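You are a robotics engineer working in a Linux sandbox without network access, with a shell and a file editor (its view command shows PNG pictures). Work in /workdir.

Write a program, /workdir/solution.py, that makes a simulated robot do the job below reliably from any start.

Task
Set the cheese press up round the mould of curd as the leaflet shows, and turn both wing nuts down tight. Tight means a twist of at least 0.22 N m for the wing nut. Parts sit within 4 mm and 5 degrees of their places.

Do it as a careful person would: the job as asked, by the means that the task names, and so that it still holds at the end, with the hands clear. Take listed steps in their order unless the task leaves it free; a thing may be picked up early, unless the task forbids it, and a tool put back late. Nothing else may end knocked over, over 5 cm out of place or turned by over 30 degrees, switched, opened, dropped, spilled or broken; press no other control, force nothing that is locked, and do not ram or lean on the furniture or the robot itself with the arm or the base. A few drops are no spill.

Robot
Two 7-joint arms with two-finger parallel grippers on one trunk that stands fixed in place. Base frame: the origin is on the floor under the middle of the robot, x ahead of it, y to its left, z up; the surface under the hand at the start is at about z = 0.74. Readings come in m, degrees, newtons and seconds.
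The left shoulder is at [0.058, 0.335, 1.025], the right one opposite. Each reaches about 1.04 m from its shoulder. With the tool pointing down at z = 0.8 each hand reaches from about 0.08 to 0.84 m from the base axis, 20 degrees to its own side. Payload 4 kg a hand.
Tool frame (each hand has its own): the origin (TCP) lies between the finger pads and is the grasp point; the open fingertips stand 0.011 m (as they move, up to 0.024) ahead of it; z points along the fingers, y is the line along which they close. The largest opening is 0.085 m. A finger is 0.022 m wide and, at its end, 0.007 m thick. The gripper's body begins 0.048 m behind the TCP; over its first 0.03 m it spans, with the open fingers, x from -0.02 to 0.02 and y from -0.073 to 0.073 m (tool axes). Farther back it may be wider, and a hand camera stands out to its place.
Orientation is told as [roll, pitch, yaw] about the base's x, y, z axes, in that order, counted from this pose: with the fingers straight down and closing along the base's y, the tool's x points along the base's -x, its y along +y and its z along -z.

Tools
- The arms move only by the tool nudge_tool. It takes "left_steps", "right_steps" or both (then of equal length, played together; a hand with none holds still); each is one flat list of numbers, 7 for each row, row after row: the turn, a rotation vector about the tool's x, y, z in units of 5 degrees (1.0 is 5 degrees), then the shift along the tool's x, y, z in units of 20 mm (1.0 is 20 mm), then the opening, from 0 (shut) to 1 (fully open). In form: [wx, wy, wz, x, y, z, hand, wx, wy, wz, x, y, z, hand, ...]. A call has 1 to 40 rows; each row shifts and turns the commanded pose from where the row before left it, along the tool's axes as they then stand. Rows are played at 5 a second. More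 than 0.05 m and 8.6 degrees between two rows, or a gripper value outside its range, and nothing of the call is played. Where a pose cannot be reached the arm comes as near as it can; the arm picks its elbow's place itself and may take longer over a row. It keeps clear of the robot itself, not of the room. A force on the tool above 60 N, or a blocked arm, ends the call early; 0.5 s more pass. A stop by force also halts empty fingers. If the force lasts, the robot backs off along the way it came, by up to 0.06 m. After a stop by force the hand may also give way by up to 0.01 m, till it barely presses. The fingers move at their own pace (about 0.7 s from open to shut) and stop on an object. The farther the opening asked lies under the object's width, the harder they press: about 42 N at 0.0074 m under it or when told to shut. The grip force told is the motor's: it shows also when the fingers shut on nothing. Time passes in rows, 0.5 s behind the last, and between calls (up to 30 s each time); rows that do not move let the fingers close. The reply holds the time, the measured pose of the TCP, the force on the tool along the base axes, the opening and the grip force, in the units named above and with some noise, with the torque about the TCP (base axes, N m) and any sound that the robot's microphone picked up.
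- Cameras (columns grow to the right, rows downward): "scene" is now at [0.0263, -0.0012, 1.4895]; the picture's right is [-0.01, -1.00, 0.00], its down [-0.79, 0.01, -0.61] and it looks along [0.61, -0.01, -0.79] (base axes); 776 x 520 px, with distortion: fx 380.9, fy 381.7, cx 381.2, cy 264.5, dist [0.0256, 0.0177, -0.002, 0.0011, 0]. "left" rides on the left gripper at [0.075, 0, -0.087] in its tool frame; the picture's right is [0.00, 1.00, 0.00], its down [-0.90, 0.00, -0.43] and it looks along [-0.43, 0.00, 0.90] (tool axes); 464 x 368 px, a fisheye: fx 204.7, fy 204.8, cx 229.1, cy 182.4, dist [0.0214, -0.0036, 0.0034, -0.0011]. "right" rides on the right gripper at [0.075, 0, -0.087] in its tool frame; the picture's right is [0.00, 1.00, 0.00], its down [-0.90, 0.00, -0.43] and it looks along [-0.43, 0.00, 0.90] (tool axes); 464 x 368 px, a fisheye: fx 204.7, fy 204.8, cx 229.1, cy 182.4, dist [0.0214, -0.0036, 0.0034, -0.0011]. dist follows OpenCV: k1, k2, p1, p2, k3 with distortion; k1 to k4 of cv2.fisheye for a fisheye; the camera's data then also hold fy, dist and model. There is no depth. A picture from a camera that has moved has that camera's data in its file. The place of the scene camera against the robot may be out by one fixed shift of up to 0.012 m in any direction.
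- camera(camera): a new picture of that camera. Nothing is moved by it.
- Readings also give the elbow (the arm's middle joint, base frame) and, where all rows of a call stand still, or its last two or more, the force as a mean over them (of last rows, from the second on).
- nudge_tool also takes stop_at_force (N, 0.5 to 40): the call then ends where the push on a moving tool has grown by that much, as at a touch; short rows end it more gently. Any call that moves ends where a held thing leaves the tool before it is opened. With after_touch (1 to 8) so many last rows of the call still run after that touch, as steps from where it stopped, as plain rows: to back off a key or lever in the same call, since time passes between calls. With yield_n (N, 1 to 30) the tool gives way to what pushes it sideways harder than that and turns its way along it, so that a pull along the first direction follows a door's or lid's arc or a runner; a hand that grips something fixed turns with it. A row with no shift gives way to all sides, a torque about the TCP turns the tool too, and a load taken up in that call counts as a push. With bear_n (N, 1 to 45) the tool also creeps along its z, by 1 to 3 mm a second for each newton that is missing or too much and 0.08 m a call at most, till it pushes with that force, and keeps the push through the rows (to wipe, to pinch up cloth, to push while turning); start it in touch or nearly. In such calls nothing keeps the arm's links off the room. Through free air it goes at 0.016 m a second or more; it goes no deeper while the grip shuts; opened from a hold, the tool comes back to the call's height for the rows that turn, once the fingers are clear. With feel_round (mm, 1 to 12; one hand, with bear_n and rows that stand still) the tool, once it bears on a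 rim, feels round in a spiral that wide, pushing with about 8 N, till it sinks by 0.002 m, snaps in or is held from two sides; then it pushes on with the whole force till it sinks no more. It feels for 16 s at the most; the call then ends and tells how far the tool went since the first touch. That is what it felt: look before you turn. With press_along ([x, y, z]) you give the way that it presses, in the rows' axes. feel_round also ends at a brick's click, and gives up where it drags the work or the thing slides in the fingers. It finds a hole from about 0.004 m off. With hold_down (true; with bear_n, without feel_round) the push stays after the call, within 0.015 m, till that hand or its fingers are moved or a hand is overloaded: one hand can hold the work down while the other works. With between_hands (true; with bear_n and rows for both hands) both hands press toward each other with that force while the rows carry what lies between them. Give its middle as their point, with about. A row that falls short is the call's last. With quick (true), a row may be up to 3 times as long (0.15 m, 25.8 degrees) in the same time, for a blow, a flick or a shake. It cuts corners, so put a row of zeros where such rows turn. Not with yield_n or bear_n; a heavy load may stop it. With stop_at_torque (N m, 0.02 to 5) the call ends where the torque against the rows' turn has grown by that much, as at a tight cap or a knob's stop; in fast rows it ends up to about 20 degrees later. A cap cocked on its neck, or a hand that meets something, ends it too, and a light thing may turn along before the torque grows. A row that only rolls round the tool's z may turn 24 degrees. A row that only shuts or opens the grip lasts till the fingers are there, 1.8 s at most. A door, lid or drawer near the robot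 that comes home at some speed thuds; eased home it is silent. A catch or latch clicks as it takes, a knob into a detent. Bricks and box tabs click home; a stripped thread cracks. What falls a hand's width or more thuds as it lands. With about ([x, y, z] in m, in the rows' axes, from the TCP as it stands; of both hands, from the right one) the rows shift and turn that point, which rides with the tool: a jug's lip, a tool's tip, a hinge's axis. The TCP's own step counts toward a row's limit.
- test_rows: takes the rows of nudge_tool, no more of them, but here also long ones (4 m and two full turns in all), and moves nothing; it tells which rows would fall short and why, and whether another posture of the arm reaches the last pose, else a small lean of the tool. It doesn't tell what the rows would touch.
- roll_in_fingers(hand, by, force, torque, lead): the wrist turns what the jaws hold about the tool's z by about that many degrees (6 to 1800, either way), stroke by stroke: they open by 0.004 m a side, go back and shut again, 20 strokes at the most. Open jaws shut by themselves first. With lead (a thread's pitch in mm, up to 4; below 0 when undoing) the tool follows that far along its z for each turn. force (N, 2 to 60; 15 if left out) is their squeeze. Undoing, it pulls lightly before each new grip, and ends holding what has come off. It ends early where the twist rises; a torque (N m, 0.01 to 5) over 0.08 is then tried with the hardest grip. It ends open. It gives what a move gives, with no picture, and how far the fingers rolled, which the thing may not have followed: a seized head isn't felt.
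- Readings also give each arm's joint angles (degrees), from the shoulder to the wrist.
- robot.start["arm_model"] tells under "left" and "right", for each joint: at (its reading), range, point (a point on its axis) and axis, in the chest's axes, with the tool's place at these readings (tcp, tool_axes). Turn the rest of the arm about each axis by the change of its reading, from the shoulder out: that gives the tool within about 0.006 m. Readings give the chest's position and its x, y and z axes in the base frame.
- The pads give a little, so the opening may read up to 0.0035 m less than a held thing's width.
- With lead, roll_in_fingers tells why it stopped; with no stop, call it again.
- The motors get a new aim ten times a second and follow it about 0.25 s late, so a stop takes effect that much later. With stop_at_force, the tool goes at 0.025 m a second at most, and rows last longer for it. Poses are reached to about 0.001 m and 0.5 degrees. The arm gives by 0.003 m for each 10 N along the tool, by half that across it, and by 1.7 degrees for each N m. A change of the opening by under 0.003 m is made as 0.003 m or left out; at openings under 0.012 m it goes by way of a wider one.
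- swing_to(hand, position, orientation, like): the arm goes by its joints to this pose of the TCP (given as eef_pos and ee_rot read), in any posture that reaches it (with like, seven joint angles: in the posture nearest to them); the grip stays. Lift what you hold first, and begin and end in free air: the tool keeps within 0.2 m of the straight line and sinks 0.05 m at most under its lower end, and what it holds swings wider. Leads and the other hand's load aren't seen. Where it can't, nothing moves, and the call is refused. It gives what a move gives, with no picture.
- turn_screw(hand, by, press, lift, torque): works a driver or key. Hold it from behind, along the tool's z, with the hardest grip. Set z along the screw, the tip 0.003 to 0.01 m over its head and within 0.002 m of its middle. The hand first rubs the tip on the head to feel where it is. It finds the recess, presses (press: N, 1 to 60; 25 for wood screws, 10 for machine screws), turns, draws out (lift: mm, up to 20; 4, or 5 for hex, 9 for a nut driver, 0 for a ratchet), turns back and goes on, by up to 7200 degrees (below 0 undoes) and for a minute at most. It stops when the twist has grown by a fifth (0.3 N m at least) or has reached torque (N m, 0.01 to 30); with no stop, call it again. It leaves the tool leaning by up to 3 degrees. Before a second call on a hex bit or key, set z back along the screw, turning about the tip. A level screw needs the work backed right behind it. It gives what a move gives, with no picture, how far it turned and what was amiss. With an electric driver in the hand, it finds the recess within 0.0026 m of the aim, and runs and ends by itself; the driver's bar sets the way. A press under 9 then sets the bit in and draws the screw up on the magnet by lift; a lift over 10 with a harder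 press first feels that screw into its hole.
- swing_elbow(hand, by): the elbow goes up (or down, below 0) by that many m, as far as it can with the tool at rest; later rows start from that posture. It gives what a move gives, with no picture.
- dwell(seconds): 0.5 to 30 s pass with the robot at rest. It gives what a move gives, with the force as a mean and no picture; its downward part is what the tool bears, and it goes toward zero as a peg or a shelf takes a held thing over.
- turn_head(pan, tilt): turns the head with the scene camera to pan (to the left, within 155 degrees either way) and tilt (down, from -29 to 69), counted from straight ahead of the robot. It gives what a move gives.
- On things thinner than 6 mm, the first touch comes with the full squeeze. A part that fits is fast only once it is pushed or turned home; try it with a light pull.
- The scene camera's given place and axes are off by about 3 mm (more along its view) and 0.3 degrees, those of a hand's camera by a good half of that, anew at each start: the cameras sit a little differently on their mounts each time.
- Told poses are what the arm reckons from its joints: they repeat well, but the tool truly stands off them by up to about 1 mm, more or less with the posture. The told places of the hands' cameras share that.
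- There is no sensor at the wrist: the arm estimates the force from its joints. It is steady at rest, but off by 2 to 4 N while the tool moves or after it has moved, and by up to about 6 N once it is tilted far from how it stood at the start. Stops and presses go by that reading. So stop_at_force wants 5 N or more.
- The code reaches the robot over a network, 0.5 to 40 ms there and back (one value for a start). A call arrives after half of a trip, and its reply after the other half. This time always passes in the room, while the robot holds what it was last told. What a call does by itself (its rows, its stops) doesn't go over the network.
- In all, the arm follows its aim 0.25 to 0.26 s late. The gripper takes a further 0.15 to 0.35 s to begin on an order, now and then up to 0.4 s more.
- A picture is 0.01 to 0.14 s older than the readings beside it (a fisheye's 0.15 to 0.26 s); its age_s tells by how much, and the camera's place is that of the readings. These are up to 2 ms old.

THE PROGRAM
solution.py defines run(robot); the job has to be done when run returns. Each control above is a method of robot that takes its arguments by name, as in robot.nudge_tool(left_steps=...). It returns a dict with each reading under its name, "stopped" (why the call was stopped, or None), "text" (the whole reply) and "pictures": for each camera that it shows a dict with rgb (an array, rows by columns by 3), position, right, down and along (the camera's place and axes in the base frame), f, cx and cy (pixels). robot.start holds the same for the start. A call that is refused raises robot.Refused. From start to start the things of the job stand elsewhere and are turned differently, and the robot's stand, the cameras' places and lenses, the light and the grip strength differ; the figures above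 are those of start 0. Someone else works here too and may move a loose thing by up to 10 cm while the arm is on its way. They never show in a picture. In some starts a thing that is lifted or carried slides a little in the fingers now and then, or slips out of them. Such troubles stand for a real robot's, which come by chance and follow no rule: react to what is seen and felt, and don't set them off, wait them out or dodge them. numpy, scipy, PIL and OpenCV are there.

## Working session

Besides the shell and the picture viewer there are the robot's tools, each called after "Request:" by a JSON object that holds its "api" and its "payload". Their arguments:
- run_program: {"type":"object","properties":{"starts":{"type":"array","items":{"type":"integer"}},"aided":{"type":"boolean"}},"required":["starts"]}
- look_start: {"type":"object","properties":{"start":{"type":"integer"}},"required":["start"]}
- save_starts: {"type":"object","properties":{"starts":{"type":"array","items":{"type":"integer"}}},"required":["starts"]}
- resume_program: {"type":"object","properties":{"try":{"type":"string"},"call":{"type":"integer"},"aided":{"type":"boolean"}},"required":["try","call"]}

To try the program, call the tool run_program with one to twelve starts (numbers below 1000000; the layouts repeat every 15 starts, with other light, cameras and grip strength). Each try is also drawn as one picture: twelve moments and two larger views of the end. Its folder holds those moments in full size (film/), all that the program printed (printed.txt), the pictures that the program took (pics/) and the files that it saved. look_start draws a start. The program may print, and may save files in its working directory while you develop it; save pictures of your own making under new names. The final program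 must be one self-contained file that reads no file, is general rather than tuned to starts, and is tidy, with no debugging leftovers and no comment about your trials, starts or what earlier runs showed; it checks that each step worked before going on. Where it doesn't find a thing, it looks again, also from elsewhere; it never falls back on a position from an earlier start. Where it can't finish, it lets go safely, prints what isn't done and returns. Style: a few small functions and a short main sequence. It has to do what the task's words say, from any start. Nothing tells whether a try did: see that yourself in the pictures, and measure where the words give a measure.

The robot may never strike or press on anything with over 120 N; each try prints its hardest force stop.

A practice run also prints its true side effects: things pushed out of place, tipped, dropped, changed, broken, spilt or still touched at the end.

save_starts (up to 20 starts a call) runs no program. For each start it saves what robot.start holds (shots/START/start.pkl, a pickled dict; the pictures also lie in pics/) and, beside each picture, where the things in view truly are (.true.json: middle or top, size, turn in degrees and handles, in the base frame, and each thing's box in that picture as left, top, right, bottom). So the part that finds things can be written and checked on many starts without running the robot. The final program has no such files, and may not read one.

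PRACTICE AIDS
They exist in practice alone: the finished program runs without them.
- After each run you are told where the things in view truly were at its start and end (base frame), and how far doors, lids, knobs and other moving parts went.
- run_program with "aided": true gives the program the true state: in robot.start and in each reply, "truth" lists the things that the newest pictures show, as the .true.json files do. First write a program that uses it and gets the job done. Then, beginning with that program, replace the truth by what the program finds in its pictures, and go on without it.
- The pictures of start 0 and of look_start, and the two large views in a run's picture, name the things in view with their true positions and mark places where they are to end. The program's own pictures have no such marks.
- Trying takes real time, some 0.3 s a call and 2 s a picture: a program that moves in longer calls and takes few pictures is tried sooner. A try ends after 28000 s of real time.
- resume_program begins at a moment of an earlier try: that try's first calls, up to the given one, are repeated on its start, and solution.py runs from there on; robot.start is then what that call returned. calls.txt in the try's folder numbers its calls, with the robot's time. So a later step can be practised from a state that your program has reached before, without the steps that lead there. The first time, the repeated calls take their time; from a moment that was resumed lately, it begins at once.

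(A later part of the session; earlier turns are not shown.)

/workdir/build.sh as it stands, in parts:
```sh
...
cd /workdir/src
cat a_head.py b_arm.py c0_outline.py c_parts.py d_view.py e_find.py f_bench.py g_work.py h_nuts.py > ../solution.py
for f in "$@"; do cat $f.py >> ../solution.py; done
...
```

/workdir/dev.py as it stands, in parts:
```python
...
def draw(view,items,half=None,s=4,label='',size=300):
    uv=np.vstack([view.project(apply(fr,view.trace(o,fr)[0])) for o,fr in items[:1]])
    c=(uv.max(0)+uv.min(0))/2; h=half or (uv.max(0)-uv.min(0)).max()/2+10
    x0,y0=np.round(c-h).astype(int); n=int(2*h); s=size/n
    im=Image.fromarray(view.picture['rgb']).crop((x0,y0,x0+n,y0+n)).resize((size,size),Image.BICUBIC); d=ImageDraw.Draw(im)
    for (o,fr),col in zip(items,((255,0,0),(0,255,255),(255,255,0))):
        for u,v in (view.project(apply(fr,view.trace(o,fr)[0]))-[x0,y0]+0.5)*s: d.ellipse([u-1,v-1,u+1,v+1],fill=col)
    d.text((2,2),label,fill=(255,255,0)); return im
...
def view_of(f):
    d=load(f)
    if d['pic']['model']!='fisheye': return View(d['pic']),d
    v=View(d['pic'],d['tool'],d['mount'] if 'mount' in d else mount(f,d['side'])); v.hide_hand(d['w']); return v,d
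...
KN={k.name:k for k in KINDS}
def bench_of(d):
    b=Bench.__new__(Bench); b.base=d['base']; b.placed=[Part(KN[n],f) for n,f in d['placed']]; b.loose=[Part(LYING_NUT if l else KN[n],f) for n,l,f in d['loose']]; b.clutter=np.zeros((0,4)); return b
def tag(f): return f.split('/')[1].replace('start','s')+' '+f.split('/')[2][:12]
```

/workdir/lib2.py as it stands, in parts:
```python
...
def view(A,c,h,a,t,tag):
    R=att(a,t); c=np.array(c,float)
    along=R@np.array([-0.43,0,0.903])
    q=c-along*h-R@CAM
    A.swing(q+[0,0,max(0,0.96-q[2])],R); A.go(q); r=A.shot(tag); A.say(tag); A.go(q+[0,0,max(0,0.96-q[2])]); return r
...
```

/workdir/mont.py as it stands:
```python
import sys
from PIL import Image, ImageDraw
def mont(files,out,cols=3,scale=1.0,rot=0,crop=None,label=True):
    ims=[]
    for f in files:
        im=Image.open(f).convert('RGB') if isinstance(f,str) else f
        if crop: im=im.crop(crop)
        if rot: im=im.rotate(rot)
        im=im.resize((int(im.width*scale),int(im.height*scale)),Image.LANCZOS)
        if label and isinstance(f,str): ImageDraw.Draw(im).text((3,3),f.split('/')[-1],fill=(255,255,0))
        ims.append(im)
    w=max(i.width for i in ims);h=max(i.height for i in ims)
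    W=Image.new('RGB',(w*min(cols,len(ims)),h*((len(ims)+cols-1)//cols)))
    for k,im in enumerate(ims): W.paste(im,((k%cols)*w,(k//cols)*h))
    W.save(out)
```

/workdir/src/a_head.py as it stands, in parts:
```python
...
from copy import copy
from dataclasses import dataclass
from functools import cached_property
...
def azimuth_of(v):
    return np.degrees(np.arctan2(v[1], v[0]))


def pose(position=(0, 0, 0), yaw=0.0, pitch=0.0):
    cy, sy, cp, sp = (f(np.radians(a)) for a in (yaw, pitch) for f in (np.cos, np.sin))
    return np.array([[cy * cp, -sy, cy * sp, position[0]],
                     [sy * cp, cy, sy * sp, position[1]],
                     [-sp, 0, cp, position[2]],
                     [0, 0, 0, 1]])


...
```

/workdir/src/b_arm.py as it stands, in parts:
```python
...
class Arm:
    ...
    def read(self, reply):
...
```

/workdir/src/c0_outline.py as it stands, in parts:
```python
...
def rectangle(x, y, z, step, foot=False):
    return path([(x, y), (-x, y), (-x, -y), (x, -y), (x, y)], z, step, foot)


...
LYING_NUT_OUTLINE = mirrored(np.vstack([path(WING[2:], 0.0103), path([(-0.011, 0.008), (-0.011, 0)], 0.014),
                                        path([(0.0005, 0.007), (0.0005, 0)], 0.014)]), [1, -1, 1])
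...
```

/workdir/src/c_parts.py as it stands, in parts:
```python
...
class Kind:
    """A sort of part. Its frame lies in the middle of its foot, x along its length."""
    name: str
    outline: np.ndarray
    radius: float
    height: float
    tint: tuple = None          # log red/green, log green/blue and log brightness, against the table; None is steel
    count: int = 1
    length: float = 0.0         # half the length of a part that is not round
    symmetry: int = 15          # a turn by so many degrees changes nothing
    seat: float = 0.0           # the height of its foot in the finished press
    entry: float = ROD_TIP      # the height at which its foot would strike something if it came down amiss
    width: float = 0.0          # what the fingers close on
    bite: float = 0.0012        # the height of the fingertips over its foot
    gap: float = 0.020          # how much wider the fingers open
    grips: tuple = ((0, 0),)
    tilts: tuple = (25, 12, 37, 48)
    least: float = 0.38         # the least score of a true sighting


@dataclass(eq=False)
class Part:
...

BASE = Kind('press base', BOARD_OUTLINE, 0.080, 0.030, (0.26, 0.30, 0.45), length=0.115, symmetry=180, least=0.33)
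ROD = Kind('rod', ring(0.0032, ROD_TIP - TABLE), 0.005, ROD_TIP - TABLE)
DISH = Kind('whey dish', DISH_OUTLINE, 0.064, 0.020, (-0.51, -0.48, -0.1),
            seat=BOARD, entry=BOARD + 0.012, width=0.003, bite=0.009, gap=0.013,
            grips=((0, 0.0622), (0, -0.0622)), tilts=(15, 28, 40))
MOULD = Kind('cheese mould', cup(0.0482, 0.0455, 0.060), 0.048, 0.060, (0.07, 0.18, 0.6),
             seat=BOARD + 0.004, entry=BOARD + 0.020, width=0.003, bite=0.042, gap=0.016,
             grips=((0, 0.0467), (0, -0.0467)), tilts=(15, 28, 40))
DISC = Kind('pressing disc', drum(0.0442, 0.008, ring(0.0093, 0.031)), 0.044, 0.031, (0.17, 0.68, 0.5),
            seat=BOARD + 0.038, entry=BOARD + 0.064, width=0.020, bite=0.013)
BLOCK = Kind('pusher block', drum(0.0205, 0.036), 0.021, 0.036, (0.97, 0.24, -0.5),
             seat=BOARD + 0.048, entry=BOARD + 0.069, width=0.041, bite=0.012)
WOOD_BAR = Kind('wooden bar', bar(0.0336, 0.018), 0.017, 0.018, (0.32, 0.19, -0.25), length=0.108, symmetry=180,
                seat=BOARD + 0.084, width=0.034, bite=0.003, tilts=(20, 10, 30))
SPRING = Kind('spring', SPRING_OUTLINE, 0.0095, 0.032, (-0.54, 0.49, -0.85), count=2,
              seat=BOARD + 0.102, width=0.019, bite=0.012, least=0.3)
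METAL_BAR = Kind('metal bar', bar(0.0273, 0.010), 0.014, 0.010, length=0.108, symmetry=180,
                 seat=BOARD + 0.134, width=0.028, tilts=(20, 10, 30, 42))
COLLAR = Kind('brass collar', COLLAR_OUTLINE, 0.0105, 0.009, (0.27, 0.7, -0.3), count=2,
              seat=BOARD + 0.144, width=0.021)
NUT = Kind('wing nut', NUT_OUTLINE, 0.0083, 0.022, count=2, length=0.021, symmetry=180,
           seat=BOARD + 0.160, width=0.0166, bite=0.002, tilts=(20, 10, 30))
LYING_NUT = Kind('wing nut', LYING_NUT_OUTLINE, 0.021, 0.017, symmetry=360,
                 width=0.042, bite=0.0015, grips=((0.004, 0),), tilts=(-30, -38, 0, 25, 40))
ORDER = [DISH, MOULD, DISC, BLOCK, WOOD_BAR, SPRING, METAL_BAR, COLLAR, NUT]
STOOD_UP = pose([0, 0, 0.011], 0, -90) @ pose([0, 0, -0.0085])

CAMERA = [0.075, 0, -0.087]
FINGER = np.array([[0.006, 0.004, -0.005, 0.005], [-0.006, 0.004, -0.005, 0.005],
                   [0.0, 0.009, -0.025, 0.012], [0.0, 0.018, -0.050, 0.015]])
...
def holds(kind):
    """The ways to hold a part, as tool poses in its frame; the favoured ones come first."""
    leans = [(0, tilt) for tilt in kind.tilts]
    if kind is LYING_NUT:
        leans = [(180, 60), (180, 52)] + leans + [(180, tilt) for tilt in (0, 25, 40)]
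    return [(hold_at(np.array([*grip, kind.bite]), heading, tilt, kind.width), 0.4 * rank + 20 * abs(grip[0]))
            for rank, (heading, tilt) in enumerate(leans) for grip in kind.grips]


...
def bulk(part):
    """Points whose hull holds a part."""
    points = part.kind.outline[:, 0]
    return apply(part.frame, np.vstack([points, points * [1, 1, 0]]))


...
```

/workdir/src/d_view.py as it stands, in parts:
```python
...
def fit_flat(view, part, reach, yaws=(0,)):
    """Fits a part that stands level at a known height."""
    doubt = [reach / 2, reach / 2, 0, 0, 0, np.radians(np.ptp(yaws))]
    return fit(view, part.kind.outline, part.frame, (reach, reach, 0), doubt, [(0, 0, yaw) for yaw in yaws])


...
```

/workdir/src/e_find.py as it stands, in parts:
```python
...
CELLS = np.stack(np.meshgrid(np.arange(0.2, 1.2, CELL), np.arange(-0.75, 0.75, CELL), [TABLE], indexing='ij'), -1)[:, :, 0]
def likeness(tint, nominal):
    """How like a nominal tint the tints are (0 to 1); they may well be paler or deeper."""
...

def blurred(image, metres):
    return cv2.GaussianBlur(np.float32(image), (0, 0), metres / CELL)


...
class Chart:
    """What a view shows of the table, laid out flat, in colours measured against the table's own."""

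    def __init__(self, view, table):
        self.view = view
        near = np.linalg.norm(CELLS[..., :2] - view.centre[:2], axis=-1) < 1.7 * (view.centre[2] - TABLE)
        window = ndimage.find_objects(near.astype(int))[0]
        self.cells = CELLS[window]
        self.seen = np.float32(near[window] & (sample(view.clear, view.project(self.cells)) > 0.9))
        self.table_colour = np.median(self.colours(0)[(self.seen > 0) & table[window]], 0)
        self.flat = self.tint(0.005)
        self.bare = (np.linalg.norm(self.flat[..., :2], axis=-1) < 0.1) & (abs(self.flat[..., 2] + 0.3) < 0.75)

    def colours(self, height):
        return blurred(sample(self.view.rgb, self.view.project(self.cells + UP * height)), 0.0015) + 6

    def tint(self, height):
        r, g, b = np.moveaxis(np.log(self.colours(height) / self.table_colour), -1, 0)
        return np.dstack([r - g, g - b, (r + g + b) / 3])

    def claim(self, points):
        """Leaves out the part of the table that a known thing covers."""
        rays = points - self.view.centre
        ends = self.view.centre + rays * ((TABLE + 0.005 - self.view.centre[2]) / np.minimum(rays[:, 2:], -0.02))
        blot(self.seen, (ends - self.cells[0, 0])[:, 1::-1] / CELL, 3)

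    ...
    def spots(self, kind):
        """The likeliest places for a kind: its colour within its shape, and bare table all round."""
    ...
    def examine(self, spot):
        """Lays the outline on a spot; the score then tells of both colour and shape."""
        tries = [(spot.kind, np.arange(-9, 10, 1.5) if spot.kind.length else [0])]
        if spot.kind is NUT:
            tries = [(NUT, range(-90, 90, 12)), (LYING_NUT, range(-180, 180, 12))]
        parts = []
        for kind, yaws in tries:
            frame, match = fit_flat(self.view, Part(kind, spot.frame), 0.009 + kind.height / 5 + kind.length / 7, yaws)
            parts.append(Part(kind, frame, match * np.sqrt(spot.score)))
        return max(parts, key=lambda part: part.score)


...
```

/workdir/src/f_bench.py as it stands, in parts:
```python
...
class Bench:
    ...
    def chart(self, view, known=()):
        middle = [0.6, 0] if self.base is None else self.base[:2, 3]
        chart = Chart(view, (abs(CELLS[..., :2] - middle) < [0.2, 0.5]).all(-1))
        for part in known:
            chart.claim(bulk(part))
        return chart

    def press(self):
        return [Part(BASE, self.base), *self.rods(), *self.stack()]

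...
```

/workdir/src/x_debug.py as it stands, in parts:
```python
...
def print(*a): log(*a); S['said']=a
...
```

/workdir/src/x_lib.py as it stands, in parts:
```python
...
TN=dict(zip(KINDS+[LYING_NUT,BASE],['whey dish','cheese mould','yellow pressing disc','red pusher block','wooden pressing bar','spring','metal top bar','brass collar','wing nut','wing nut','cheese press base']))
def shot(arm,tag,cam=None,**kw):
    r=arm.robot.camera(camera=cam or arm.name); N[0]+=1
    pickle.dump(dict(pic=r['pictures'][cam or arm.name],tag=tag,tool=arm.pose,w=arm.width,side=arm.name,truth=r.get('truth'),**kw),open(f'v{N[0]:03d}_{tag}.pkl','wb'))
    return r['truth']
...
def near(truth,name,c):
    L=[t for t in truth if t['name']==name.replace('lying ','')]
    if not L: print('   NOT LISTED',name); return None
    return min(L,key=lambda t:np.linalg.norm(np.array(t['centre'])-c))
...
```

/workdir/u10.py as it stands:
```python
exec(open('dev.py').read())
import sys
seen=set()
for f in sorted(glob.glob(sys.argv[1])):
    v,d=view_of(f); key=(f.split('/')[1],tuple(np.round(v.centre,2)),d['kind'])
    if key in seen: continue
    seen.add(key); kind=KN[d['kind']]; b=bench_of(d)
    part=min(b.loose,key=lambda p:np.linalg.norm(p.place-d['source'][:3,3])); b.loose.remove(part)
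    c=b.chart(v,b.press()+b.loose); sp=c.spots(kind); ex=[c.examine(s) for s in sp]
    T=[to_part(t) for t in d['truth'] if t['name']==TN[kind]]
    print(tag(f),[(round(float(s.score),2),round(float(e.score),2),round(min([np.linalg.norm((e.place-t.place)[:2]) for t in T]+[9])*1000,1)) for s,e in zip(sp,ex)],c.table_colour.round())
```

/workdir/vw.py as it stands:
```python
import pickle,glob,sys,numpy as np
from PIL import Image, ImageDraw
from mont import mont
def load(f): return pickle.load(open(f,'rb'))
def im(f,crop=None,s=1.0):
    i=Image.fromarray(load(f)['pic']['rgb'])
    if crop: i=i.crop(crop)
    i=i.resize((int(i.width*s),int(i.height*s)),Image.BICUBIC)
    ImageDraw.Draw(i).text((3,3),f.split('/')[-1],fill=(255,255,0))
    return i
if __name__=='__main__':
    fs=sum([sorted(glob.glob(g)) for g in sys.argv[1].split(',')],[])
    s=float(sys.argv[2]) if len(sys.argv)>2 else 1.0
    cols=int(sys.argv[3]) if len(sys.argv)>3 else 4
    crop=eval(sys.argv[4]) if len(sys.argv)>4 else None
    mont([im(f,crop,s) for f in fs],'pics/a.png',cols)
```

```bash
cd /workdir; for d in runs/01[4567]*; do if [ -f $d/log.txt ]; then echo "== $d $(tail -1 $d/log.txt | cut -c1-60)"; awk '/plan /{p=$3" "$4; t=$1} /lower pick_up/{tp=$1} /STOP|slipped|SOUND/{print "   ",$1-tp,"s after pick",p,substr($0,1,110)}' $d/log.txt | head -12; fi; done; grep -h "lower work_in" runs/017*/log.txt | wc -l; for d in runs/017*; do awk '/plan /{p=$3" "$4} /lower work_in/{n[p]=n[p]" "$5} END{for(k in n) print FILENAME,k,substr(n[k],1,100)}' $d/log.txt; done
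```

```text
== runs/016_start0 2190 cpu 247
== runs/016_start1 2882 cpu 385
    506 s after pick wing nut 2871 STOP stopped in row 1 (right hand): the held thing left the tool; the commanded pose is now the measured 
== runs/016_start12 1074 cpu 81
== runs/016_start3 2244 cpu 250
    4 s after pick whey dish 82 STOP stopped in row 4 (left hand): the held thing left the tool; the commanded pose is now the measured one
    3 s after pick cheese mould 162 STOP stopped in row 5 (right hand): the held thing left the tool; the commanded pose is now the measured o
    4 s after pick brass collar 639 STOP stopped in row 6 (left hand): the held thing left the tool; the commanded pose is now the measured on
== runs/017_start12 2102 cpu 77
== runs/017_start2 737 cpu 37
    4 s after pick spring left 318 STOP stopped in row 5 (left hand): the held thing left the tool; the commanded pose is now the measured on
    9 s after pick brass collar 568 STOP stopped (left hand): the held thing left the tool; the commanded pose is now the measured one
== runs/017_start3 668 cpu 41
    3 s after pick pressing disc 203 STOP stopped in row 6 (left hand): the held thing left the tool; the commanded pose is now the measured on
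    2 s after pick spring left 374 STOP stopped in row 3 (left hand): the held thing left the tool; the commanded pose is now the measured on
    1 s after pick spring left 638 STOP stopped in row 1 (left hand): the held thing left the tool; the commanded pose is now the measured on
== runs/017_start5 2114 cpu 48
    20 s after pick wing nut 758 STOP stopped in row 16 (right hand): the held thing left the tool; the commanded pose is now the measured 
    472 s after pick wing nut 1476 STOP stopped in row 1 (right hand): the held thing left the tool; the commanded pose is now the measured 
    603 s after pick wing nut 1607 STOP stopped in row 1 (left hand): the held thing left the tool; the commanded pose is now the measured o
    624 s after pick wing nut 1628 STOP stopped in row 3 (left hand): the held thing left the tool; the commanded pose is now the measured o
== runs/017_start7 1406 cpu 35
    475 s after pick wing nut 1238 STOP stopped in row 3 (right hand): the held thing left the tool; the commanded pose is now the measured 
    574 s after pick wing nut 1337 STOP stopped in row 3 (left hand): the held thing left the tool; the commanded pose is now the measured o
    579 s after pick wing nut 1342 STOP stopped in row 1 (left hand): the held thing left the tool; the commanded pose is now the measured o
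== runs/017_start9 2107 cpu 398
220
runs/017_start12/log.txt pressing disc  -0.2
runs/017_start12/log.txt whey dish  -0.6
runs/017_start12/log.txt wooden bar  55.5 4.5 4.5 5.1 4.3 5.3 4.6 5.0 11.5 5.0 4.7 5.2 4.7 5.2 5.4 5.7 80.8 69.1 57.9 5.6 5.8 11.6 5.1 6
runs/017_start12/log.txt pusher block  -0.2
runs/017_start12/log.txt cheese mould  0.2
runs/017_start2/log.txt brass collar  0.9
runs/017_start2/log.txt spring right  -0.4
runs/017_start2/log.txt pressing disc  0.3
runs/017_start2/log.txt metal bar  0.4
runs/017_start2/log.txt whey dish  -0.9
runs/017_start2/log.txt spring left  -0.5
runs/017_start2/log.txt wooden bar  81.2 0.1
runs/017_start2/log.txt pusher block  -1.0
runs/017_start2/log.txt cheese mould  0.8
runs/017_start3/log.txt spring right  0.8
runs/017_start3/log.txt pressing disc  0.6
runs/017_start3/log.txt whey dish  -0.5
runs/017_start3/log.txt wooden bar  0.6
runs/017_start3/log.txt pusher block  0.0
runs/017_start3/log.txt cheese mould  0.4 0.1
runs/017_start5/log.txt brass collar  0.2 -0.4
runs/017_start5/log.txt spring right  38.3 -1.3
runs/017_start5/log.txt pressing disc  0.0
runs/017_start5/log.txt wing nut  -0.6 -0.1
runs/017_start5/log.txt metal bar  8.2 8.0 8.3 8.0 7.3 3.0 0.5
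runs/017_start5/log.txt whey dish  -1.3
runs/017_start5/log.txt spring left  -1.9
runs/017_start5/log.txt wooden bar  81.9 3.4 0.1
runs/017_start5/log.txt pusher block  0.8
runs/017_start5/log.txt cheese mould  0.1
runs/017_start7/log.txt brass collar  -0.5 21.3 21.2 1.2
runs/017_start7/log.txt spring right  1.2
runs/017_start7/log.txt pressing disc  -0.2
runs/017_start7/log.txt wing nut  -0.0 0.1
runs/017_start7/log.txt metal bar  -0.5
runs/017_start7/log.txt whey dish  0.6
runs/017_start7/log.txt spring left  -0.9
runs/017_start7/log.txt wooden bar  -0.5
runs/017_start7/log.txt pusher block  -0.1
runs/017_start7/log.txt cheese mould  0.0
runs/017_start9/log.txt pressing disc  0.4
runs/017_start9/log.txt whey dish  0.1
runs/017_start9/log.txt cheese mould  -0.6
```

```bash
cd /workdir; python3 u10.py 'runs/017_start9/v01[3-9]*approach*'; cat > w2.py <<'E'
exec(open('dev.py').read())
import sys
f=sorted(glob.glob(sys.argv[1]))[0]
v,d=view_of(f); kind=KN[d['kind']]; b=bench_of(d)
part=min(b.loose,key=lambda p:np.linalg.norm(p.place-d['source'][:3,3])); b.loose.remove(part)
c=b.chart(v,b.press()+b.loose); print(c.table_colour,part.place,b.base[:3,3],v.centre)
g=lambda a: Image.fromarray((255*np.clip(a,0,1)).astype('uint8')[::-1,::-1]).convert('RGB').resize((400,400),0)
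mont([Image.fromarray(v.picture['rgb']),g(c.colours(0)/255*c.seen[...,None]),g(c.bare*c.seen),g(likeness(c.tint(kind.height/2),kind.tint)*c.seen)],'pics/a.png',4)
i,j=np.unravel_index(np.linalg.norm(c.cells-part.place,axis=-1).argmin(),c.seen.shape); print(c.tint(kind.height/2)[i,j],kind.tint)
E
python3 w2.py 'runs/017_start9/v015*'
```

```text
017_s9 v015_block_a [] [79. 83. 87.]
[78.8289 83.338  87.0013] [0.4942 0.0184 0.74  ] [0.6599 0.1002 0.74  ] [0.4943 0.028  0.9677]
[ 0.7569  0.0924 -0.1193] (0.97, 0.24, -0.5)
```

View /workdir/pics/a.png

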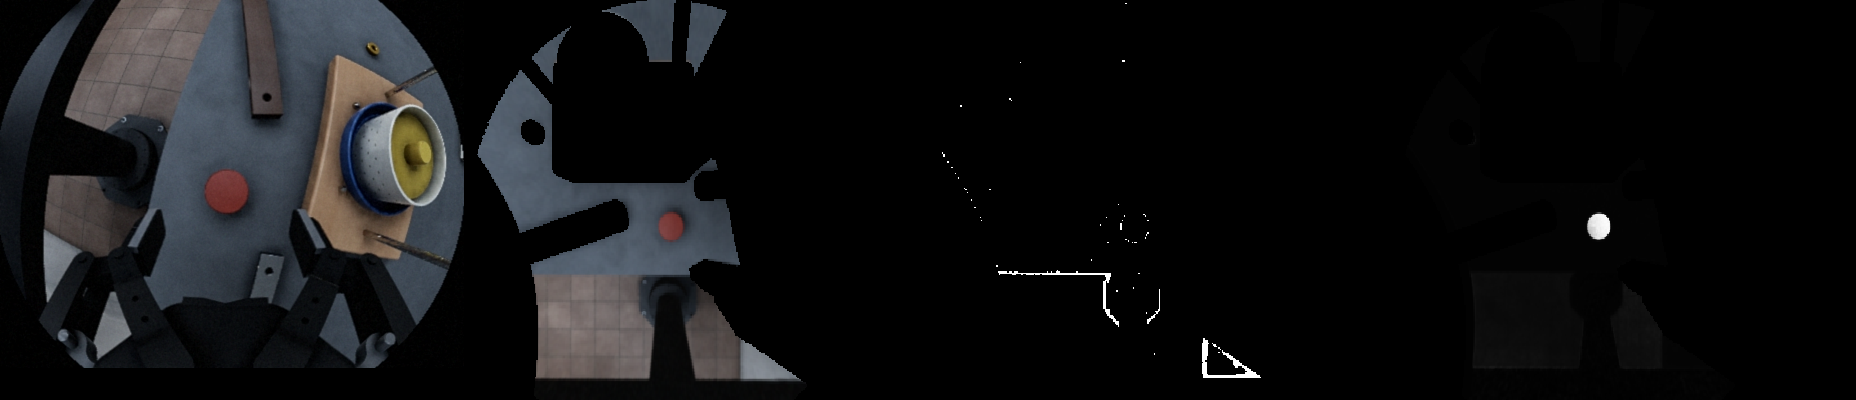

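```bash
cd /workdir; cp -r src src_017; python3 - <<'E'
import re
def sub(f,a,b,n=1):
    s=open('src/'+f).read(); assert s.count(a)>=1,(f,a); open('src/'+f,'w').write(s.replace(a,b) if n==0 else s.replace(a,b,n))
sub('e_find.py','''    def __init__(self, view, table):
''','''    def __init__(self, view, table, known):
''')
sub('e_find.py','''        self.table_colour = np.median(self.colours(0)[(self.seen > 0) & table[window]], 0)
''','''        for part in known:
            self.claim(part)
        self.table_colour = commonest(self.colours(0)[(self.seen > 0) & table[window]])
''')
sub('e_find.py','''    def claim(self, points):
        """Leaves out the part of the table that a known thing covers."""
        rays = points - self.view.centre
''','''    def claim(self, part):
        """Leaves out as much of the table as a known part covers."""
        rays = bulk(part) - self.view.centre
''')
sub('e_find.py','''def blurred(''','''def commonest(colours):
    """The middle of those colours that share the commonest hue."""
    logs = np.log(colours[::len(colours) // 500 + 1])
    alike = np.linalg.norm(np.diff(logs)[:, None] - np.diff(logs), axis=-1) < 0.06
    return np.exp(np.median(logs[alike[alike.sum(1).argmax()]], 0))


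def blurred(''')
sub('f_bench.py','''        chart = Chart(view, (abs(CELLS[..., :2] - middle) < [0.2, 0.5]).all(-1))
        for part in known:
            chart.claim(bulk(part))
        return chart
''','''        return Chart(view, (abs(CELLS[..., :2] - middle) < [0.2, 0.5]).all(-1), known)
''')
sub('f_bench.py','chart.claim(bulk(part))','chart.claim(part)')
E
python3 u10.py 'runs/017_start9/v01[3-9]*approach*'; python3 u10.py 'runs/017_start[23]/*approach*'; cat tplan.py
```

```text
017_s9 v015_block_a [(0.97, 0.6, np.float64(0.6))] [74. 83. 95.]
017_s2 v003_dish_ap [(0.55, 0.54, np.float64(0.6))] [ 96. 108. 119.]
017_s2 v007_mould_a [(0.66, 0.23, np.float64(181.8)), (0.58, 0.63, np.float64(1.9))] [ 87.  95. 102.]
017_s2 v011_disc_ap [(0.77, 0.58, np.float64(1.8))] [ 92. 100. 107.]
017_s2 v015_block_a [(0.95, 0.57, np.float64(2.2))] [83. 90. 97.]
017_s2 v019_bar_app [(0.7, 0.44, np.float64(1.9)), (0.42, 0.11, np.float64(176.0))] [ 89.  97. 104.]
017_s2 v023_spring_ [(0.67, 0.49, np.float64(0.7))] [103. 115. 128.]
017_s2 v024_spring_ [(0.63, 0.48, np.float64(1.4))] [105. 117. 130.]
017_s2 v028_spring_ [(0.75, 0.53, np.float64(2.1))] [68. 75. 79.]
017_s2 v032_bar_app [(0.71, 0.73, np.float64(0.8)), (0.47, 0.03, np.float64(259.6))] [77. 87. 96.]
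017_s2 v036_collar_ [(0.65, 0.5, np.float64(0.9))] [68. 75. 79.]
017_s2 v040_collar_ [(0.69, 0.52, np.float64(1.0))] [ 96. 108. 119.]
017_s2 v043_collar_ [(0.6, 0.32, np.float64(2.6))] [79. 86. 92.]
017_s2 v044_collar_ [(0.56, 0.27, np.float64(8.1))] [ 87.  94. 100.]
017_s2 v046_collar_ [(0.62, 0.28, np.float64(4.9))] [ 87.  95. 101.]
017_s3 v003_dish_ap [(0.51, 0.5, np.float64(1.9))] [ 98. 106. 110.]
017_s3 v007_mould_a [(0.7, 0.66, np.float64(2.3)), (0.24, 0.03, np.float64(328.2))] [78. 84. 86.]
017_s3 v014_disc_ap [(0.87, 0.69, np.float64(0.7))] [100. 108. 113.]
017_s3 v019_block_a [(1.0, 0.6, np.float64(1.9))] [87. 94. 96.]
017_s3 v023_bar_app [(0.59, 0.46, np.float64(1.0)), (0.56, 0.21, np.float64(35.9))] [88. 95. 99.]
017_s3 v027_spring_ [(0.69, 0.51, np.float64(1.1))] [ 98. 106. 111.]
017_s3 v028_spring_ [(0.9, 0.37, np.float64(4.8))] [ 91.  99. 103.]
017_s3 v029_spring_ [(0.74, 0.53, np.float64(3.3))] [80. 86. 88.]
017_s3 v033_spring_ [(0.87, 0.32, np.float64(3.6))] [ 93. 101. 105.]
017_s3 v034_spring_ [(0.92, 0.32, np.float64(4.2))] [87. 94. 98.]
017_s3 v035_spring_ [(0.9, 0.4, np.float64(4.0))] [ 91.  98. 102.]
017_s3 v037_spring_ [] [ 97. 105. 110.]
017_s3 v040_spring_ [(0.85, 0.3, np.float64(1.1))] [77. 84. 87.]
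017_s3 v041_spring_ [(0.82, 0.32, np.float64(4.1))] [80. 87. 91.]
017_s3 v042_spring_ [(0.84, 0.33, np.float64(2.9))] [86. 93. 97.]
017_s3 v043_spring_ [(0.85, 0.31, np.float64(2.9))] [ 88.  96. 100.]
017_s3 v044_spring_ [(0.87, 0.34, np.float64(0.7))] [80. 86. 90.]
017_s3 v045_spring_ [(0.85, 0.33, np.float64(6.0))] [88. 95. 99.]
017_s3 v046_spring_ [(0.85, 0.34, np.float64(0.8))] [83. 90. 93.]
exec(open('dev.py').read())
import json,sys
for s in range(15):
    T={}
    for f in glob.glob(f'shots/{s}/pics/*.true.json'):
        d=json.load(open(f)); L=d if isinstance(d,list) else d.get('things',d)
        for t in L: T[(t['name'],tuple(t['centre']))]=t
    T=list(T.values())
    if s==5: T.append(dict(name='cheese press base',centre=[.71,-.05,0],yaw=-90))
    class R: start=pickle.load(open(f'shots/{s}/start.pkl','rb'))
    W=Bench(R); b=[t for t in T if t['name']=='cheese press base'][0]; W.base=pose([*b['centre'][:2],TABLE],b['yaw']); W.loose=[p for p in map(to_part,T) if p]
    out=[]; t0=time.time()
    for kind in ORDER:
        while (ps:=[p for p in W.loose if p.kind.name==kind.name]):
            p=ps[-1]
            try: pl=W.plan(p)
            except Trouble: out.append(kind.name[-4:]+' NONE'); continue
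            c=pl.arm.coordinates(pl.source@pl.hold); d=pl.arm.coordinates(pl.goal@pl.hold)
            out.append(f"{kind.name[-3:]}{'L'*(p.kind is LYING_NUT)} {pl.arm.name[0]}{pl.cost:.0f}/{c[4]:.0f}")
            W.loose.remove(p)
            if p.kind is LYING_NUT: W.loose.append(left_nut(pl.goal))
            else: W.placed.append(Part(kind,np.linalg.inv(W.base)@pl.goal))
    f=[fork_pose(W,p) for p in W.placed if p.kind is NUT]
    print(s,round(time.time()-t0),W.base[:2,3],round(b['yaw']),' | '.join(out),[(a.name[0],round(np.degrees(np.arccos(-m[2,2])))) for a,m in f])
```

```bash
cd /workdir; ls runs/017_start2/v*collar* runs/017_start3/v*spring*; grep -n "collar" runs/017_start2/log.txt | cut -c1-150| tail -32; python3 vw.py 'runs/017_start2/v04[0-5]*collar*,runs/017_start3/v03[0-6]*spring*' 0.8 5
```

```text
runs/017_start2/v036_collar_approach.pkl
runs/017_start2/v037_collar_sight.pkl
runs/017_start2/v038_collar_sight.pkl
runs/017_start2/v039_collar_inspect.pkl
runs/017_start2/v040_collar_approach.pkl
runs/017_start2/v041_collar_survey.pkl
runs/017_start2/v042_collar_survey.pkl
runs/017_start2/v043_collar_approach.pkl
runs/017_start2/v044_collar_approach.pkl
runs/017_start2/v045_collar_approach.pkl
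runs/017_start2/v046_collar_approach.pkl
runs/017_start2/v047_collar_approach.pkl
runs/017_start2/v048_collar_approach.pkl
runs/017_start2/v049_collar_approach.pkl
runs/017_start2/v050_collar_approach.pkl
runs/017_start3/v027_spring_approach.pkl
runs/017_start3/v028_spring_approach.pkl
runs/017_start3/v029_spring_approach.pkl
runs/017_start3/v030_spring_sight.pkl
runs/017_start3/v031_spring_sight.pkl
runs/017_start3/v032_spring_inspect.pkl
runs/017_start3/v033_spring_approach.pkl
runs/017_start3/v034_spring_approach.pkl
runs/017_start3/v035_spring_approach.pkl
runs/017_start3/v036_spring_approach.pkl
runs/017_start3/v037_spring_approach.pkl
runs/017_start3/v038_spring_survey.pkl
runs/017_start3/v039_spring_survey.pkl
runs/017_start3/v040_spring_approach.pkl
runs/017_start3/v041_spring_approach.pkl
runs/017_start3/v042_spring_approach.pkl
runs/017_start3/v043_spring_approach.pkl
runs/017_start3/v044_spring_approach.pkl
runs/017_start3/v045_spring_approach.pkl
runs/017_start3/v046_spring_approach.pkl
119:520    v37 held brass collar m 0.58 vis 0.96 moved [-0.5  0.2 -0.1] tilt 0.0 err [-1.1  0.6  0.8] truetilt 0
122:523    v38 held brass collar m 0.45 vis 0.96 moved [-0.4  0.2 -0.1] tilt 0.0 err [-1.4  0.8  0.9] truetilt 0
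126:537    v39 inspect brass collar m 0.64 vis 1.00 moved [-0.6 -0.6  0. ] tilt 0.0 err [-2.1 -0.3  0.5] truetilt 0
128:537 PLACED brass collar [ 87.5   0.2 174. ]
129:537 plan brass collar left cost 1 from [0.44 0.35] h 105 tilt 12 to [ 0.6  -0.14] h -60 tilt 12
130:554    v40 find brass collar  0.67 [0.437 0.353] err [-0.3  1.   0.5] truetilt 0
136:592    v42 find brass collar  0.42 [0.538 0.107] 
139:592 plan brass collar right cost 0 from [0.53 0.11] h -45 tilt 25 to [ 0.61 -0.14] h 90 tilt 25
140:607    v43 find brass collar  0.47 [0.537 0.111] err [-1.9  1.8 -5.5] truetilt 90
142:619 Trying again: the fingers missed the brass collar.
143:619 plan brass collar right cost 0 from [0.53 0.11] h -30 tilt 25 to [ 0.61 -0.14] h 90 tilt 25
144:624    v44 find brass collar  0.42 [0.533 0.114] err [-6.4  5.  -5.5] truetilt 90
146:635 Trying again: the fingers missed the brass collar.
147:635 plan brass collar right cost 0 from [0.53 0.12] h -30 tilt 25 to [ 0.61 -0.14] h 90 tilt 25
148:640    v45 find brass collar  0.41 [0.539 0.11 ] err [-1.5  0.3 -5.5] truetilt 90
150:652 Trying again: the fingers missed the brass collar.
151:652 plan brass collar right cost 0 from [0.53 0.11] h -30 tilt 25 to [ 0.61 -0.14] h 90 tilt 25
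152:657    v46 find brass collar  0.43 [0.535 0.112] err [-4.2  2.4 -5.5] truetilt 90
154:668 Trying again: the fingers missed the brass collar.
155:668 plan brass collar right cost 0 from [0.53 0.11] h -30 tilt 25 to [ 0.61 -0.14] h 90 tilt 25
156:672    v47 find brass collar  0.40 [0.534 0.113] err [-5.9  2.7 -5.5] truetilt 90
158:683 Trying again: the fingers missed the brass collar.
159:683 plan brass collar right cost 0 from [0.53 0.12] h -30 tilt 25 to [ 0.61 -0.14] h 90 tilt 25
160:688    v48 find brass collar  0.43 [0.534 0.113] err [-5.   3.1 -5.5] truetilt 90
162:699 Trying again: the fingers missed the brass collar.
163:699 plan brass collar right cost 0 from [0.53 0.12] h -30 tilt 25 to [ 0.61 -0.14] h 90 tilt 25
164:703    v49 find brass collar  0.42 [0.535 0.114] err [-5.3  4.1 -5.5] truetilt 90
166:714 Trying again: the fingers missed the brass collar.
167:714 plan brass collar right cost 0 from [0.53 0.12] h -30 tilt 25 to [ 0.61 -0.14] h 90 tilt 25
168:718    v50 find brass collar  0.43 [0.535 0.114] err [-5.   2.8 -5.5] truetilt 90
170:729 Trying again: the fingers missed the brass collar.
171:729 Stopped because the brass collar could not be set in its place. Not done: placing the brass collar, placing the wing nut, placing the wing nut
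```

View /workdir/pics/a.png

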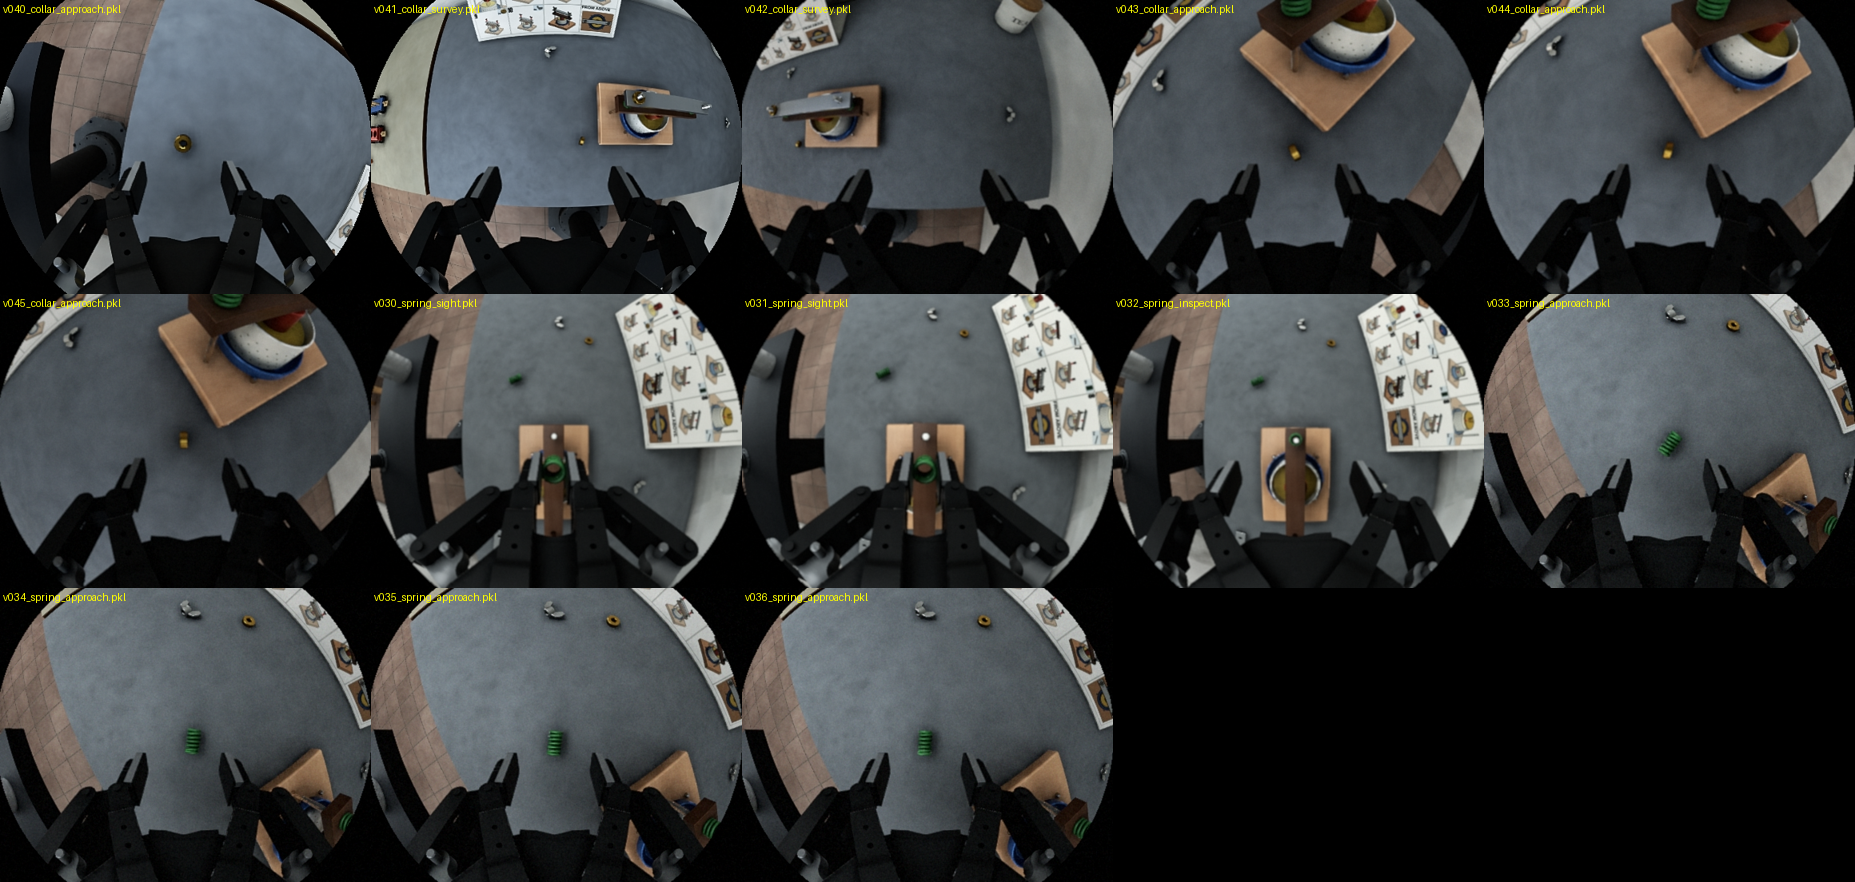

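```bash
cd /workdir; python3 - <<'E'
def sub(f,a,b,n=1):
    s=open('src/'+f).read(); assert s.count(a)>=1,(f,a); open('src/'+f,'w').write(s.replace(a,b) if n==0 else s.replace(a,b,n))
sub('c_parts.py','''    least: float = 0.38         # the least score of a true sighting
''','''    least: float = 0.38         # the least score of a true sighting
    stood: np.ndarray = None    # for a part on its side: its frame when it has been stood up on the origin
''')
sub('c_parts.py','''LYING_NUT = Kind('wing nut', LYING_NUT_OUTLINE, 0.021, 0.017, symmetry=360,
                 width=0.042, bite=0.0015, grips=((0.004, 0),), tilts=(-30, -38, 0, 25, 40))
ORDER = [DISH, MOULD, DISC, BLOCK, WOOD_BAR, SPRING, METAL_BAR, COLLAR, NUT]
STOOD_UP = pose([0, 0, 0.011], 0, -90) @ pose([0, 0, -0.0085])
''','''ORDER = [DISH, MOULD, DISC, BLOCK, WOOD_BAR, SPRING, METAL_BAR, COLLAR, NUT]
LYING = {SPRING: on_side(SPRING), COLLAR: on_side(COLLAR),
         NUT: replace(on_side(NUT), outline=LYING_NUT_OUTLINE, radius=0.021, symmetry=360, width=0.042,
                      grips=((0.004, 0),))}
''')
sub('c_parts.py','''BASE = Kind(''','''def on_side(kind):
    """A round part that has fallen over."""
    half, radius = kind.height / 2, kind.radius
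    return Kind(kind.name, rectangle(half, radius, radius, 0.0015), max(half, radius), 2 * radius, symmetry=180,
                width=kind.width, bite=0.0015, tilts=(-30, -38, 0, 25, 40),
                stood=pose([0, 0, max(half, 0.011)], 0, -90) @ pose([0, 0, -radius]))


BASE = Kind(''')
sub('c_parts.py','if kind is LYING_NUT:','if kind.stood is not None:')
sub('a_head.py','import dataclass','import dataclass, replace')
sub('e_find.py','''        tries = [(spot.kind, np.arange(-9, 10, 1.5) if spot.kind.length else [0])]
        if spot.kind is NUT:
            tries = [(NUT, range(-90, 90, 12)), (LYING_NUT, range(-180, 180, 12))]
        parts = []
        for kind, yaws in tries:
''','''        parts = []
        for kind in filter(None, (spot.kind, LYING.get(spot.kind))):
            yaws = np.arange(-9, 10, 1.5) if kind.length > 0.05 else np.arange(0, max(kind.symmetry - 15, 1), 10)
''')
sub('x_lib.py',"N=[0]","N=[0]\nLYING_NUT=LYING[NUT]\nUPR={v:k for k,v in LYING.items()}")
sub('x_lib.py',"def shot(","for l,k in UPR.items(): TN[l]=TN[k]\ndef shot(")
E
sed -i 's/Part(LYING_NUT if l else KN\[n\],f)/Part(LYING[KN[n]] if l else KN[n],f)/' dev.py
cat > w3.py <<'E'
exec(open('dev.py').read())
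import sys
seen=set(); ims=[]
for f in sum([sorted(glob.glob(g)) for g in sys.argv[1].split(',')],[]):
    v,d=view_of(f); key=(f.split('/')[1],tuple(np.round(v.centre,3)),d['kind'])
    if key in seen: continue
    seen.add(key); kind=KN[d['kind']]; b=bench_of(d)
    part=min(b.loose,key=lambda p:np.linalg.norm(p.place-d['source'][:3,3])); b.loose.remove(part)
    c=b.chart(v,b.press()+b.loose); sp=c.spots(kind)
    if not sp: print(tag(f),'nothing'); continue
    s=sp[0]; out=[]; fr=[]
    for k in (kind,LYING[kind]):
        yaws=np.arange(0, max(k.symmetry - 15, 1), 10)
        F,m=fit_flat(v,Part(k,s.frame),0.009+k.height/5+k.length/7,yaws); out.append(m); fr.append((k.outline,F))
    t=near(d['truth'],TN[kind],s.place)
    if not t: continue
    F=fr[int(out[1]>out[0])][1]
    print(tag(f),f'spot {s.score:.2f} up {out[0]:.2f} lying {out[1]:.2f} truetilt',t['tilt'],'err',np.round((F[:2,3]-t['centre'][:2])*1000,1),'yaw',round(azimuth_of(F[:,0])),t['yaw'],'' if (out[1]>out[0])==(t['tilt']>50) else 'WRONG')
    ims.append(draw(v,fr,half=24,label=tag(f),size=220))
mont(ims[:32],'pics/a.png',8)
E
python3 w3.py 'runs/017_start[23]/*collar_approach*,runs/017_start[23]/*spring_approach*,runs/017_start[57]/*spring_approach*,runs/017_start[57]/*collar_approach*,runs/016*/*spring_approach*,runs/016*/*collar_approach*'
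```

```text
017_s2 v036_collar_ spot 0.65 up 0.62 lying 0.31 truetilt 0 err [-0.3  0.8] yaw 0 175.0 
017_s2 v040_collar_ spot 0.69 up 0.62 lying 0.40 truetilt 0 err [-0.3  1. ] yaw 0 36.0 
017_s2 v043_collar_ spot 0.60 up 0.42 lying 0.55 truetilt 90 err [-1.5  1. ] yaw 73 -18.0 
017_s2 v044_collar_ spot 0.56 up 0.36 lying 0.55 truetilt 90 err [-1.4  0.1] yaw 47 -45.0 
017_s2 v045_collar_ spot 0.61 up 0.34 lying 0.52 truetilt 90 err [-1.4  0.5] yaw 61 -29.0 
017_s2 v046_collar_ spot 0.62 up 0.36 lying 0.54 truetilt 90 err [-1.1  0.8] yaw 60 -30.0 
017_s2 v047_collar_ spot 0.62 up 0.32 lying 0.55 truetilt 90 err [-1.2  0.2] yaw 60 -30.0 
017_s2 v048_collar_ spot 0.61 up 0.36 lying 0.53 truetilt 90 err [ 0.5 -0.4] yaw 59 -30.0 
017_s2 v023_spring_ spot 0.67 up 0.60 lying 0.24 truetilt 0 err [-0.5  0.5] yaw 0 10.0 
017_s2 v024_spring_ spot 0.63 up 0.60 lying 0.24 truetilt 0 err [-0.7  1.3] yaw 0 24.0 
017_s2 v028_spring_ spot 0.75 up 0.61 lying 0.25 truetilt 0 err [-0.8  2. ] yaw 0 158.0 
017_s3 v027_spring_ spot 0.69 up 0.62 lying 0.25 truetilt 0 err [-0.4  1. ] yaw 0 -116.0 
017_s3 v028_spring_ spot 0.90 up 0.39 lying 0.40 truetilt 90 err [0.2 0.9] yaw 24 -66.0 
017_s3 v029_spring_ spot 0.74 up 0.61 lying 0.23 truetilt 0 err [1.3 3. ] yaw 0 118.0 
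017_s3 v033_spring_ spot 0.87 up 0.34 lying 0.33 truetilt 90 err [-2.7  2.5] yaw 0 -66.0 WRONG
017_s3 v034_spring_ spot 0.92 up 0.33 lying 0.39 truetilt 90 err [0.3 0.1] yaw 148 143.0 
017_s3 v035_spring_ spot 0.90 up 0.42 lying 0.36 truetilt 90 err [1.8 3.6] yaw 0 143.0 WRONG
017_s3 v037_spring_ nothing
017_s3 v040_spring_ spot 0.85 up 0.33 lying 0.33 truetilt 90 err [-0.1  0.6] yaw 53 -36.0 
017_s3 v041_spring_ spot 0.82 up 0.35 lying 0.33 truetilt 90 err [-2.7 -3.1] yaw 0 -36.0 WRONG
017_s3 v042_spring_ spot 0.84 up 0.36 lying 0.32 truetilt 90 err [-2.3 -1.8] yaw 0 -11.0 WRONG
017_s3 v043_spring_ spot 0.85 up 0.34 lying 0.34 truetilt 90 err [7.2 6. ] yaw -4 173.0 
017_s3 v044_spring_ spot 0.87 up 0.36 lying 0.34 truetilt 90 err [-0.2 -0.7] yaw 0 176.0 WRONG
017_s3 v045_spring_ spot 0.85 up 0.36 lying 0.36 truetilt 90 err [0. 6.] yaw 0 178.0 WRONG
017_s3 v046_spring_ spot 0.85 up 0.37 lying 0.36 truetilt 90 err [-0.7  0.2] yaw 0 178.0 WRONG
017_s5 v023_spring_ spot 0.73 up 0.58 lying 0.21 truetilt 0 err [-0.6  1.3] yaw 0 -144.0 
017_s5 v027_spring_ spot 0.72 up 0.62 lying 0.26 truetilt 0 err [-1.1  0.2] yaw 0 29.0 
017_s7 v025_spring_ spot 0.71 up 0.60 lying 0.32 truetilt 0 err [0.3 0.6] yaw 0 94.0 
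017_s7 v029_spring_ spot 0.70 up 0.66 lying 0.30 truetilt 0 err [-1.4  1.7] yaw 0 -14.0 
017_s5 v035_collar_ spot 0.87 up 0.73 lying 0.37 truetilt 0 err [0.1 0.2] yaw 0 64.0 
017_s5 v039_collar_ spot 0.82 up 0.49 lying 0.32 truetilt 0 err [-0.5  0.1] yaw 0 -48.0 
017_s7 v037_collar_ spot 0.84 up 0.74 lying 0.39 truetilt 0 err [-1.3  0.7] yaw 0 78.0 
017_s7 v041_collar_ spot 0.83 up 0.75 lying 0.39 truetilt 0 err [0.2 1.4] yaw 0 66.0 
016_s0 v023_spring_ spot 0.68 up 0.60 lying 0.24 truetilt 0 err [0.9 0.7] yaw 0 60.0 
016_s0 v028_spring_ spot 0.73 up 0.62 lying 0.26 truetilt 0 err [-1.7 -0.2] yaw 0 33.0 
016_s1 v116_spring_ spot 0.68 up 0.61 lying 0.25 truetilt 0 err [-0.3  1.1] yaw 0 96.0 
016_s1 v120_spring_ spot 0.72 up 0.70 lying 0.24 truetilt 0 err [0.2 0.5] yaw 0 172.0 
016_s1 v121_spring_ spot 0.66 up 0.55 lying 0.35 truetilt 0 err [0.4 0.7] yaw 0 172.0 
016_s1 v122_spring_ spot 0.71 up 0.63 lying 0.30 truetilt 0 err [0.5 1.4] yaw 0 172.0 
016_s12 v023_spring_ spot 0.69 up 0.65 lying 0.25 truetilt 0 err [-0.1  0.2] yaw 0 139.0 
016_s12 v027_spring_ spot 0.63 up 0.61 lying 0.23 truetilt 0 err [-1.9  1.4] yaw 0 47.0 
016_s3 v031_spring_ spot 0.72 up 0.60 lying 0.24 truetilt 0 err [-0.1  0.9] yaw 0 -116.0 
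016_s3 v035_spring_ spot 0.72 up 0.60 lying 0.23 truetilt 0 err [1.8 2.5] yaw 0 118.0 
016_s0 v036_collar_ spot 0.76 up 0.63 lying 0.30 truetilt 0 err [-1.1 -0.4] yaw 0 -26.0 
016_s0 v037_collar_ spot 0.84 up 0.79 lying 0.43 truetilt 0 err [ 0.7 -0.3] yaw 0 -44.0 
016_s0 v049_collar_ spot 0.75 up 0.62 lying 0.35 truetilt 0 err [-0.9 -0.5] yaw 0 -26.0 
016_s0 v055_collar_ spot 0.76 up 0.62 lying 0.37 truetilt 0 err [ 0.  -0.9] yaw 0 -26.0 
016_s0 v070_collar_ spot 0.74 up 0.60 lying 0.39 truetilt 0 err [-0.5 -0.9] yaw 0 -26.0 
016_s0 v073_collar_ spot 0.69 up 0.62 lying 0.35 truetilt 0 err [-0.3 -0.8] yaw 0 -26.0 
016_s0 v088_collar_ spot 0.75 up 0.59 lying 0.34 truetilt 0 err [-0.5 -0.7] yaw 0 -26.0 
016_s0 v136_collar_ spot 0.72 up 0.64 lying 0.33 truetilt 0 err [-0.9 -1. ] yaw 0 -26.0 
016_s0 v154_collar_ spot 0.75 up 0.63 lying 0.34 truetilt 0 err [-0.9 -0.5] yaw 0 -26.0 
016_s1 v130_collar_ spot 0.90 up 0.71 lying 0.35 truetilt 0 err [0.6 1.5] yaw 0 63.0 
016_s1 v135_collar_ spot 0.86 up 0.79 lying 0.43 truetilt 0 err [1.3 0.7] yaw 0 -139.0 
016_s1 v139_collar_ spot 0.86 up 0.79 lying 0.42 truetilt 0 err [1.  0.6] yaw 0 -139.0 
016_s1 v143_collar_ spot 0.86 up 0.78 lying 0.42 truetilt 0 err [ 0.6 -0. ] yaw 0 -140.0 
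016_s3 v043_collar_ spot 0.89 up 0.71 lying 0.39 truetilt 0 err [0.8 1.5] yaw 0 79.0 
016_s3 v044_collar_ spot 0.89 up 0.76 lying 0.39 truetilt 0 err [-0.2  0.9] yaw 0 -4.0 
016_s3 v048_collar_ spot 0.77 up 0.58 lying 0.37 truetilt 0 err [2.4 0.5] yaw 0 94.0 
016_s3 v051_collar_ spot 0.63 up 0.61 lying 0.32 truetilt 0 err [2.8 0.1] yaw 0 94.0 
016_s3 v057_collar_ spot 0.61 up 0.62 lying 0.32 truetilt 0 err [2.4 0.3] yaw 0 94.0 
016_s3 v060_collar_ spot 0.77 up 0.57 lying 0.31 truetilt 0 err [2.7 0.7] yaw 0 94.0 
016_s3 v078_collar_ spot 0.62 up 0.62 lying 0.32 truetilt 0 err [3.1 0.4] yaw 0 94.0 
016_s3 v108_collar_ spot 0.62 up 0.59 lying 0.30 truetilt 0 err [2.8 0.3] yaw 0 94.0 
016_s3 v129_collar_ spot 0.74 up 0.54 lying 0.35 truetilt 0 err [2.7 0.1] yaw 0 94.0 
```

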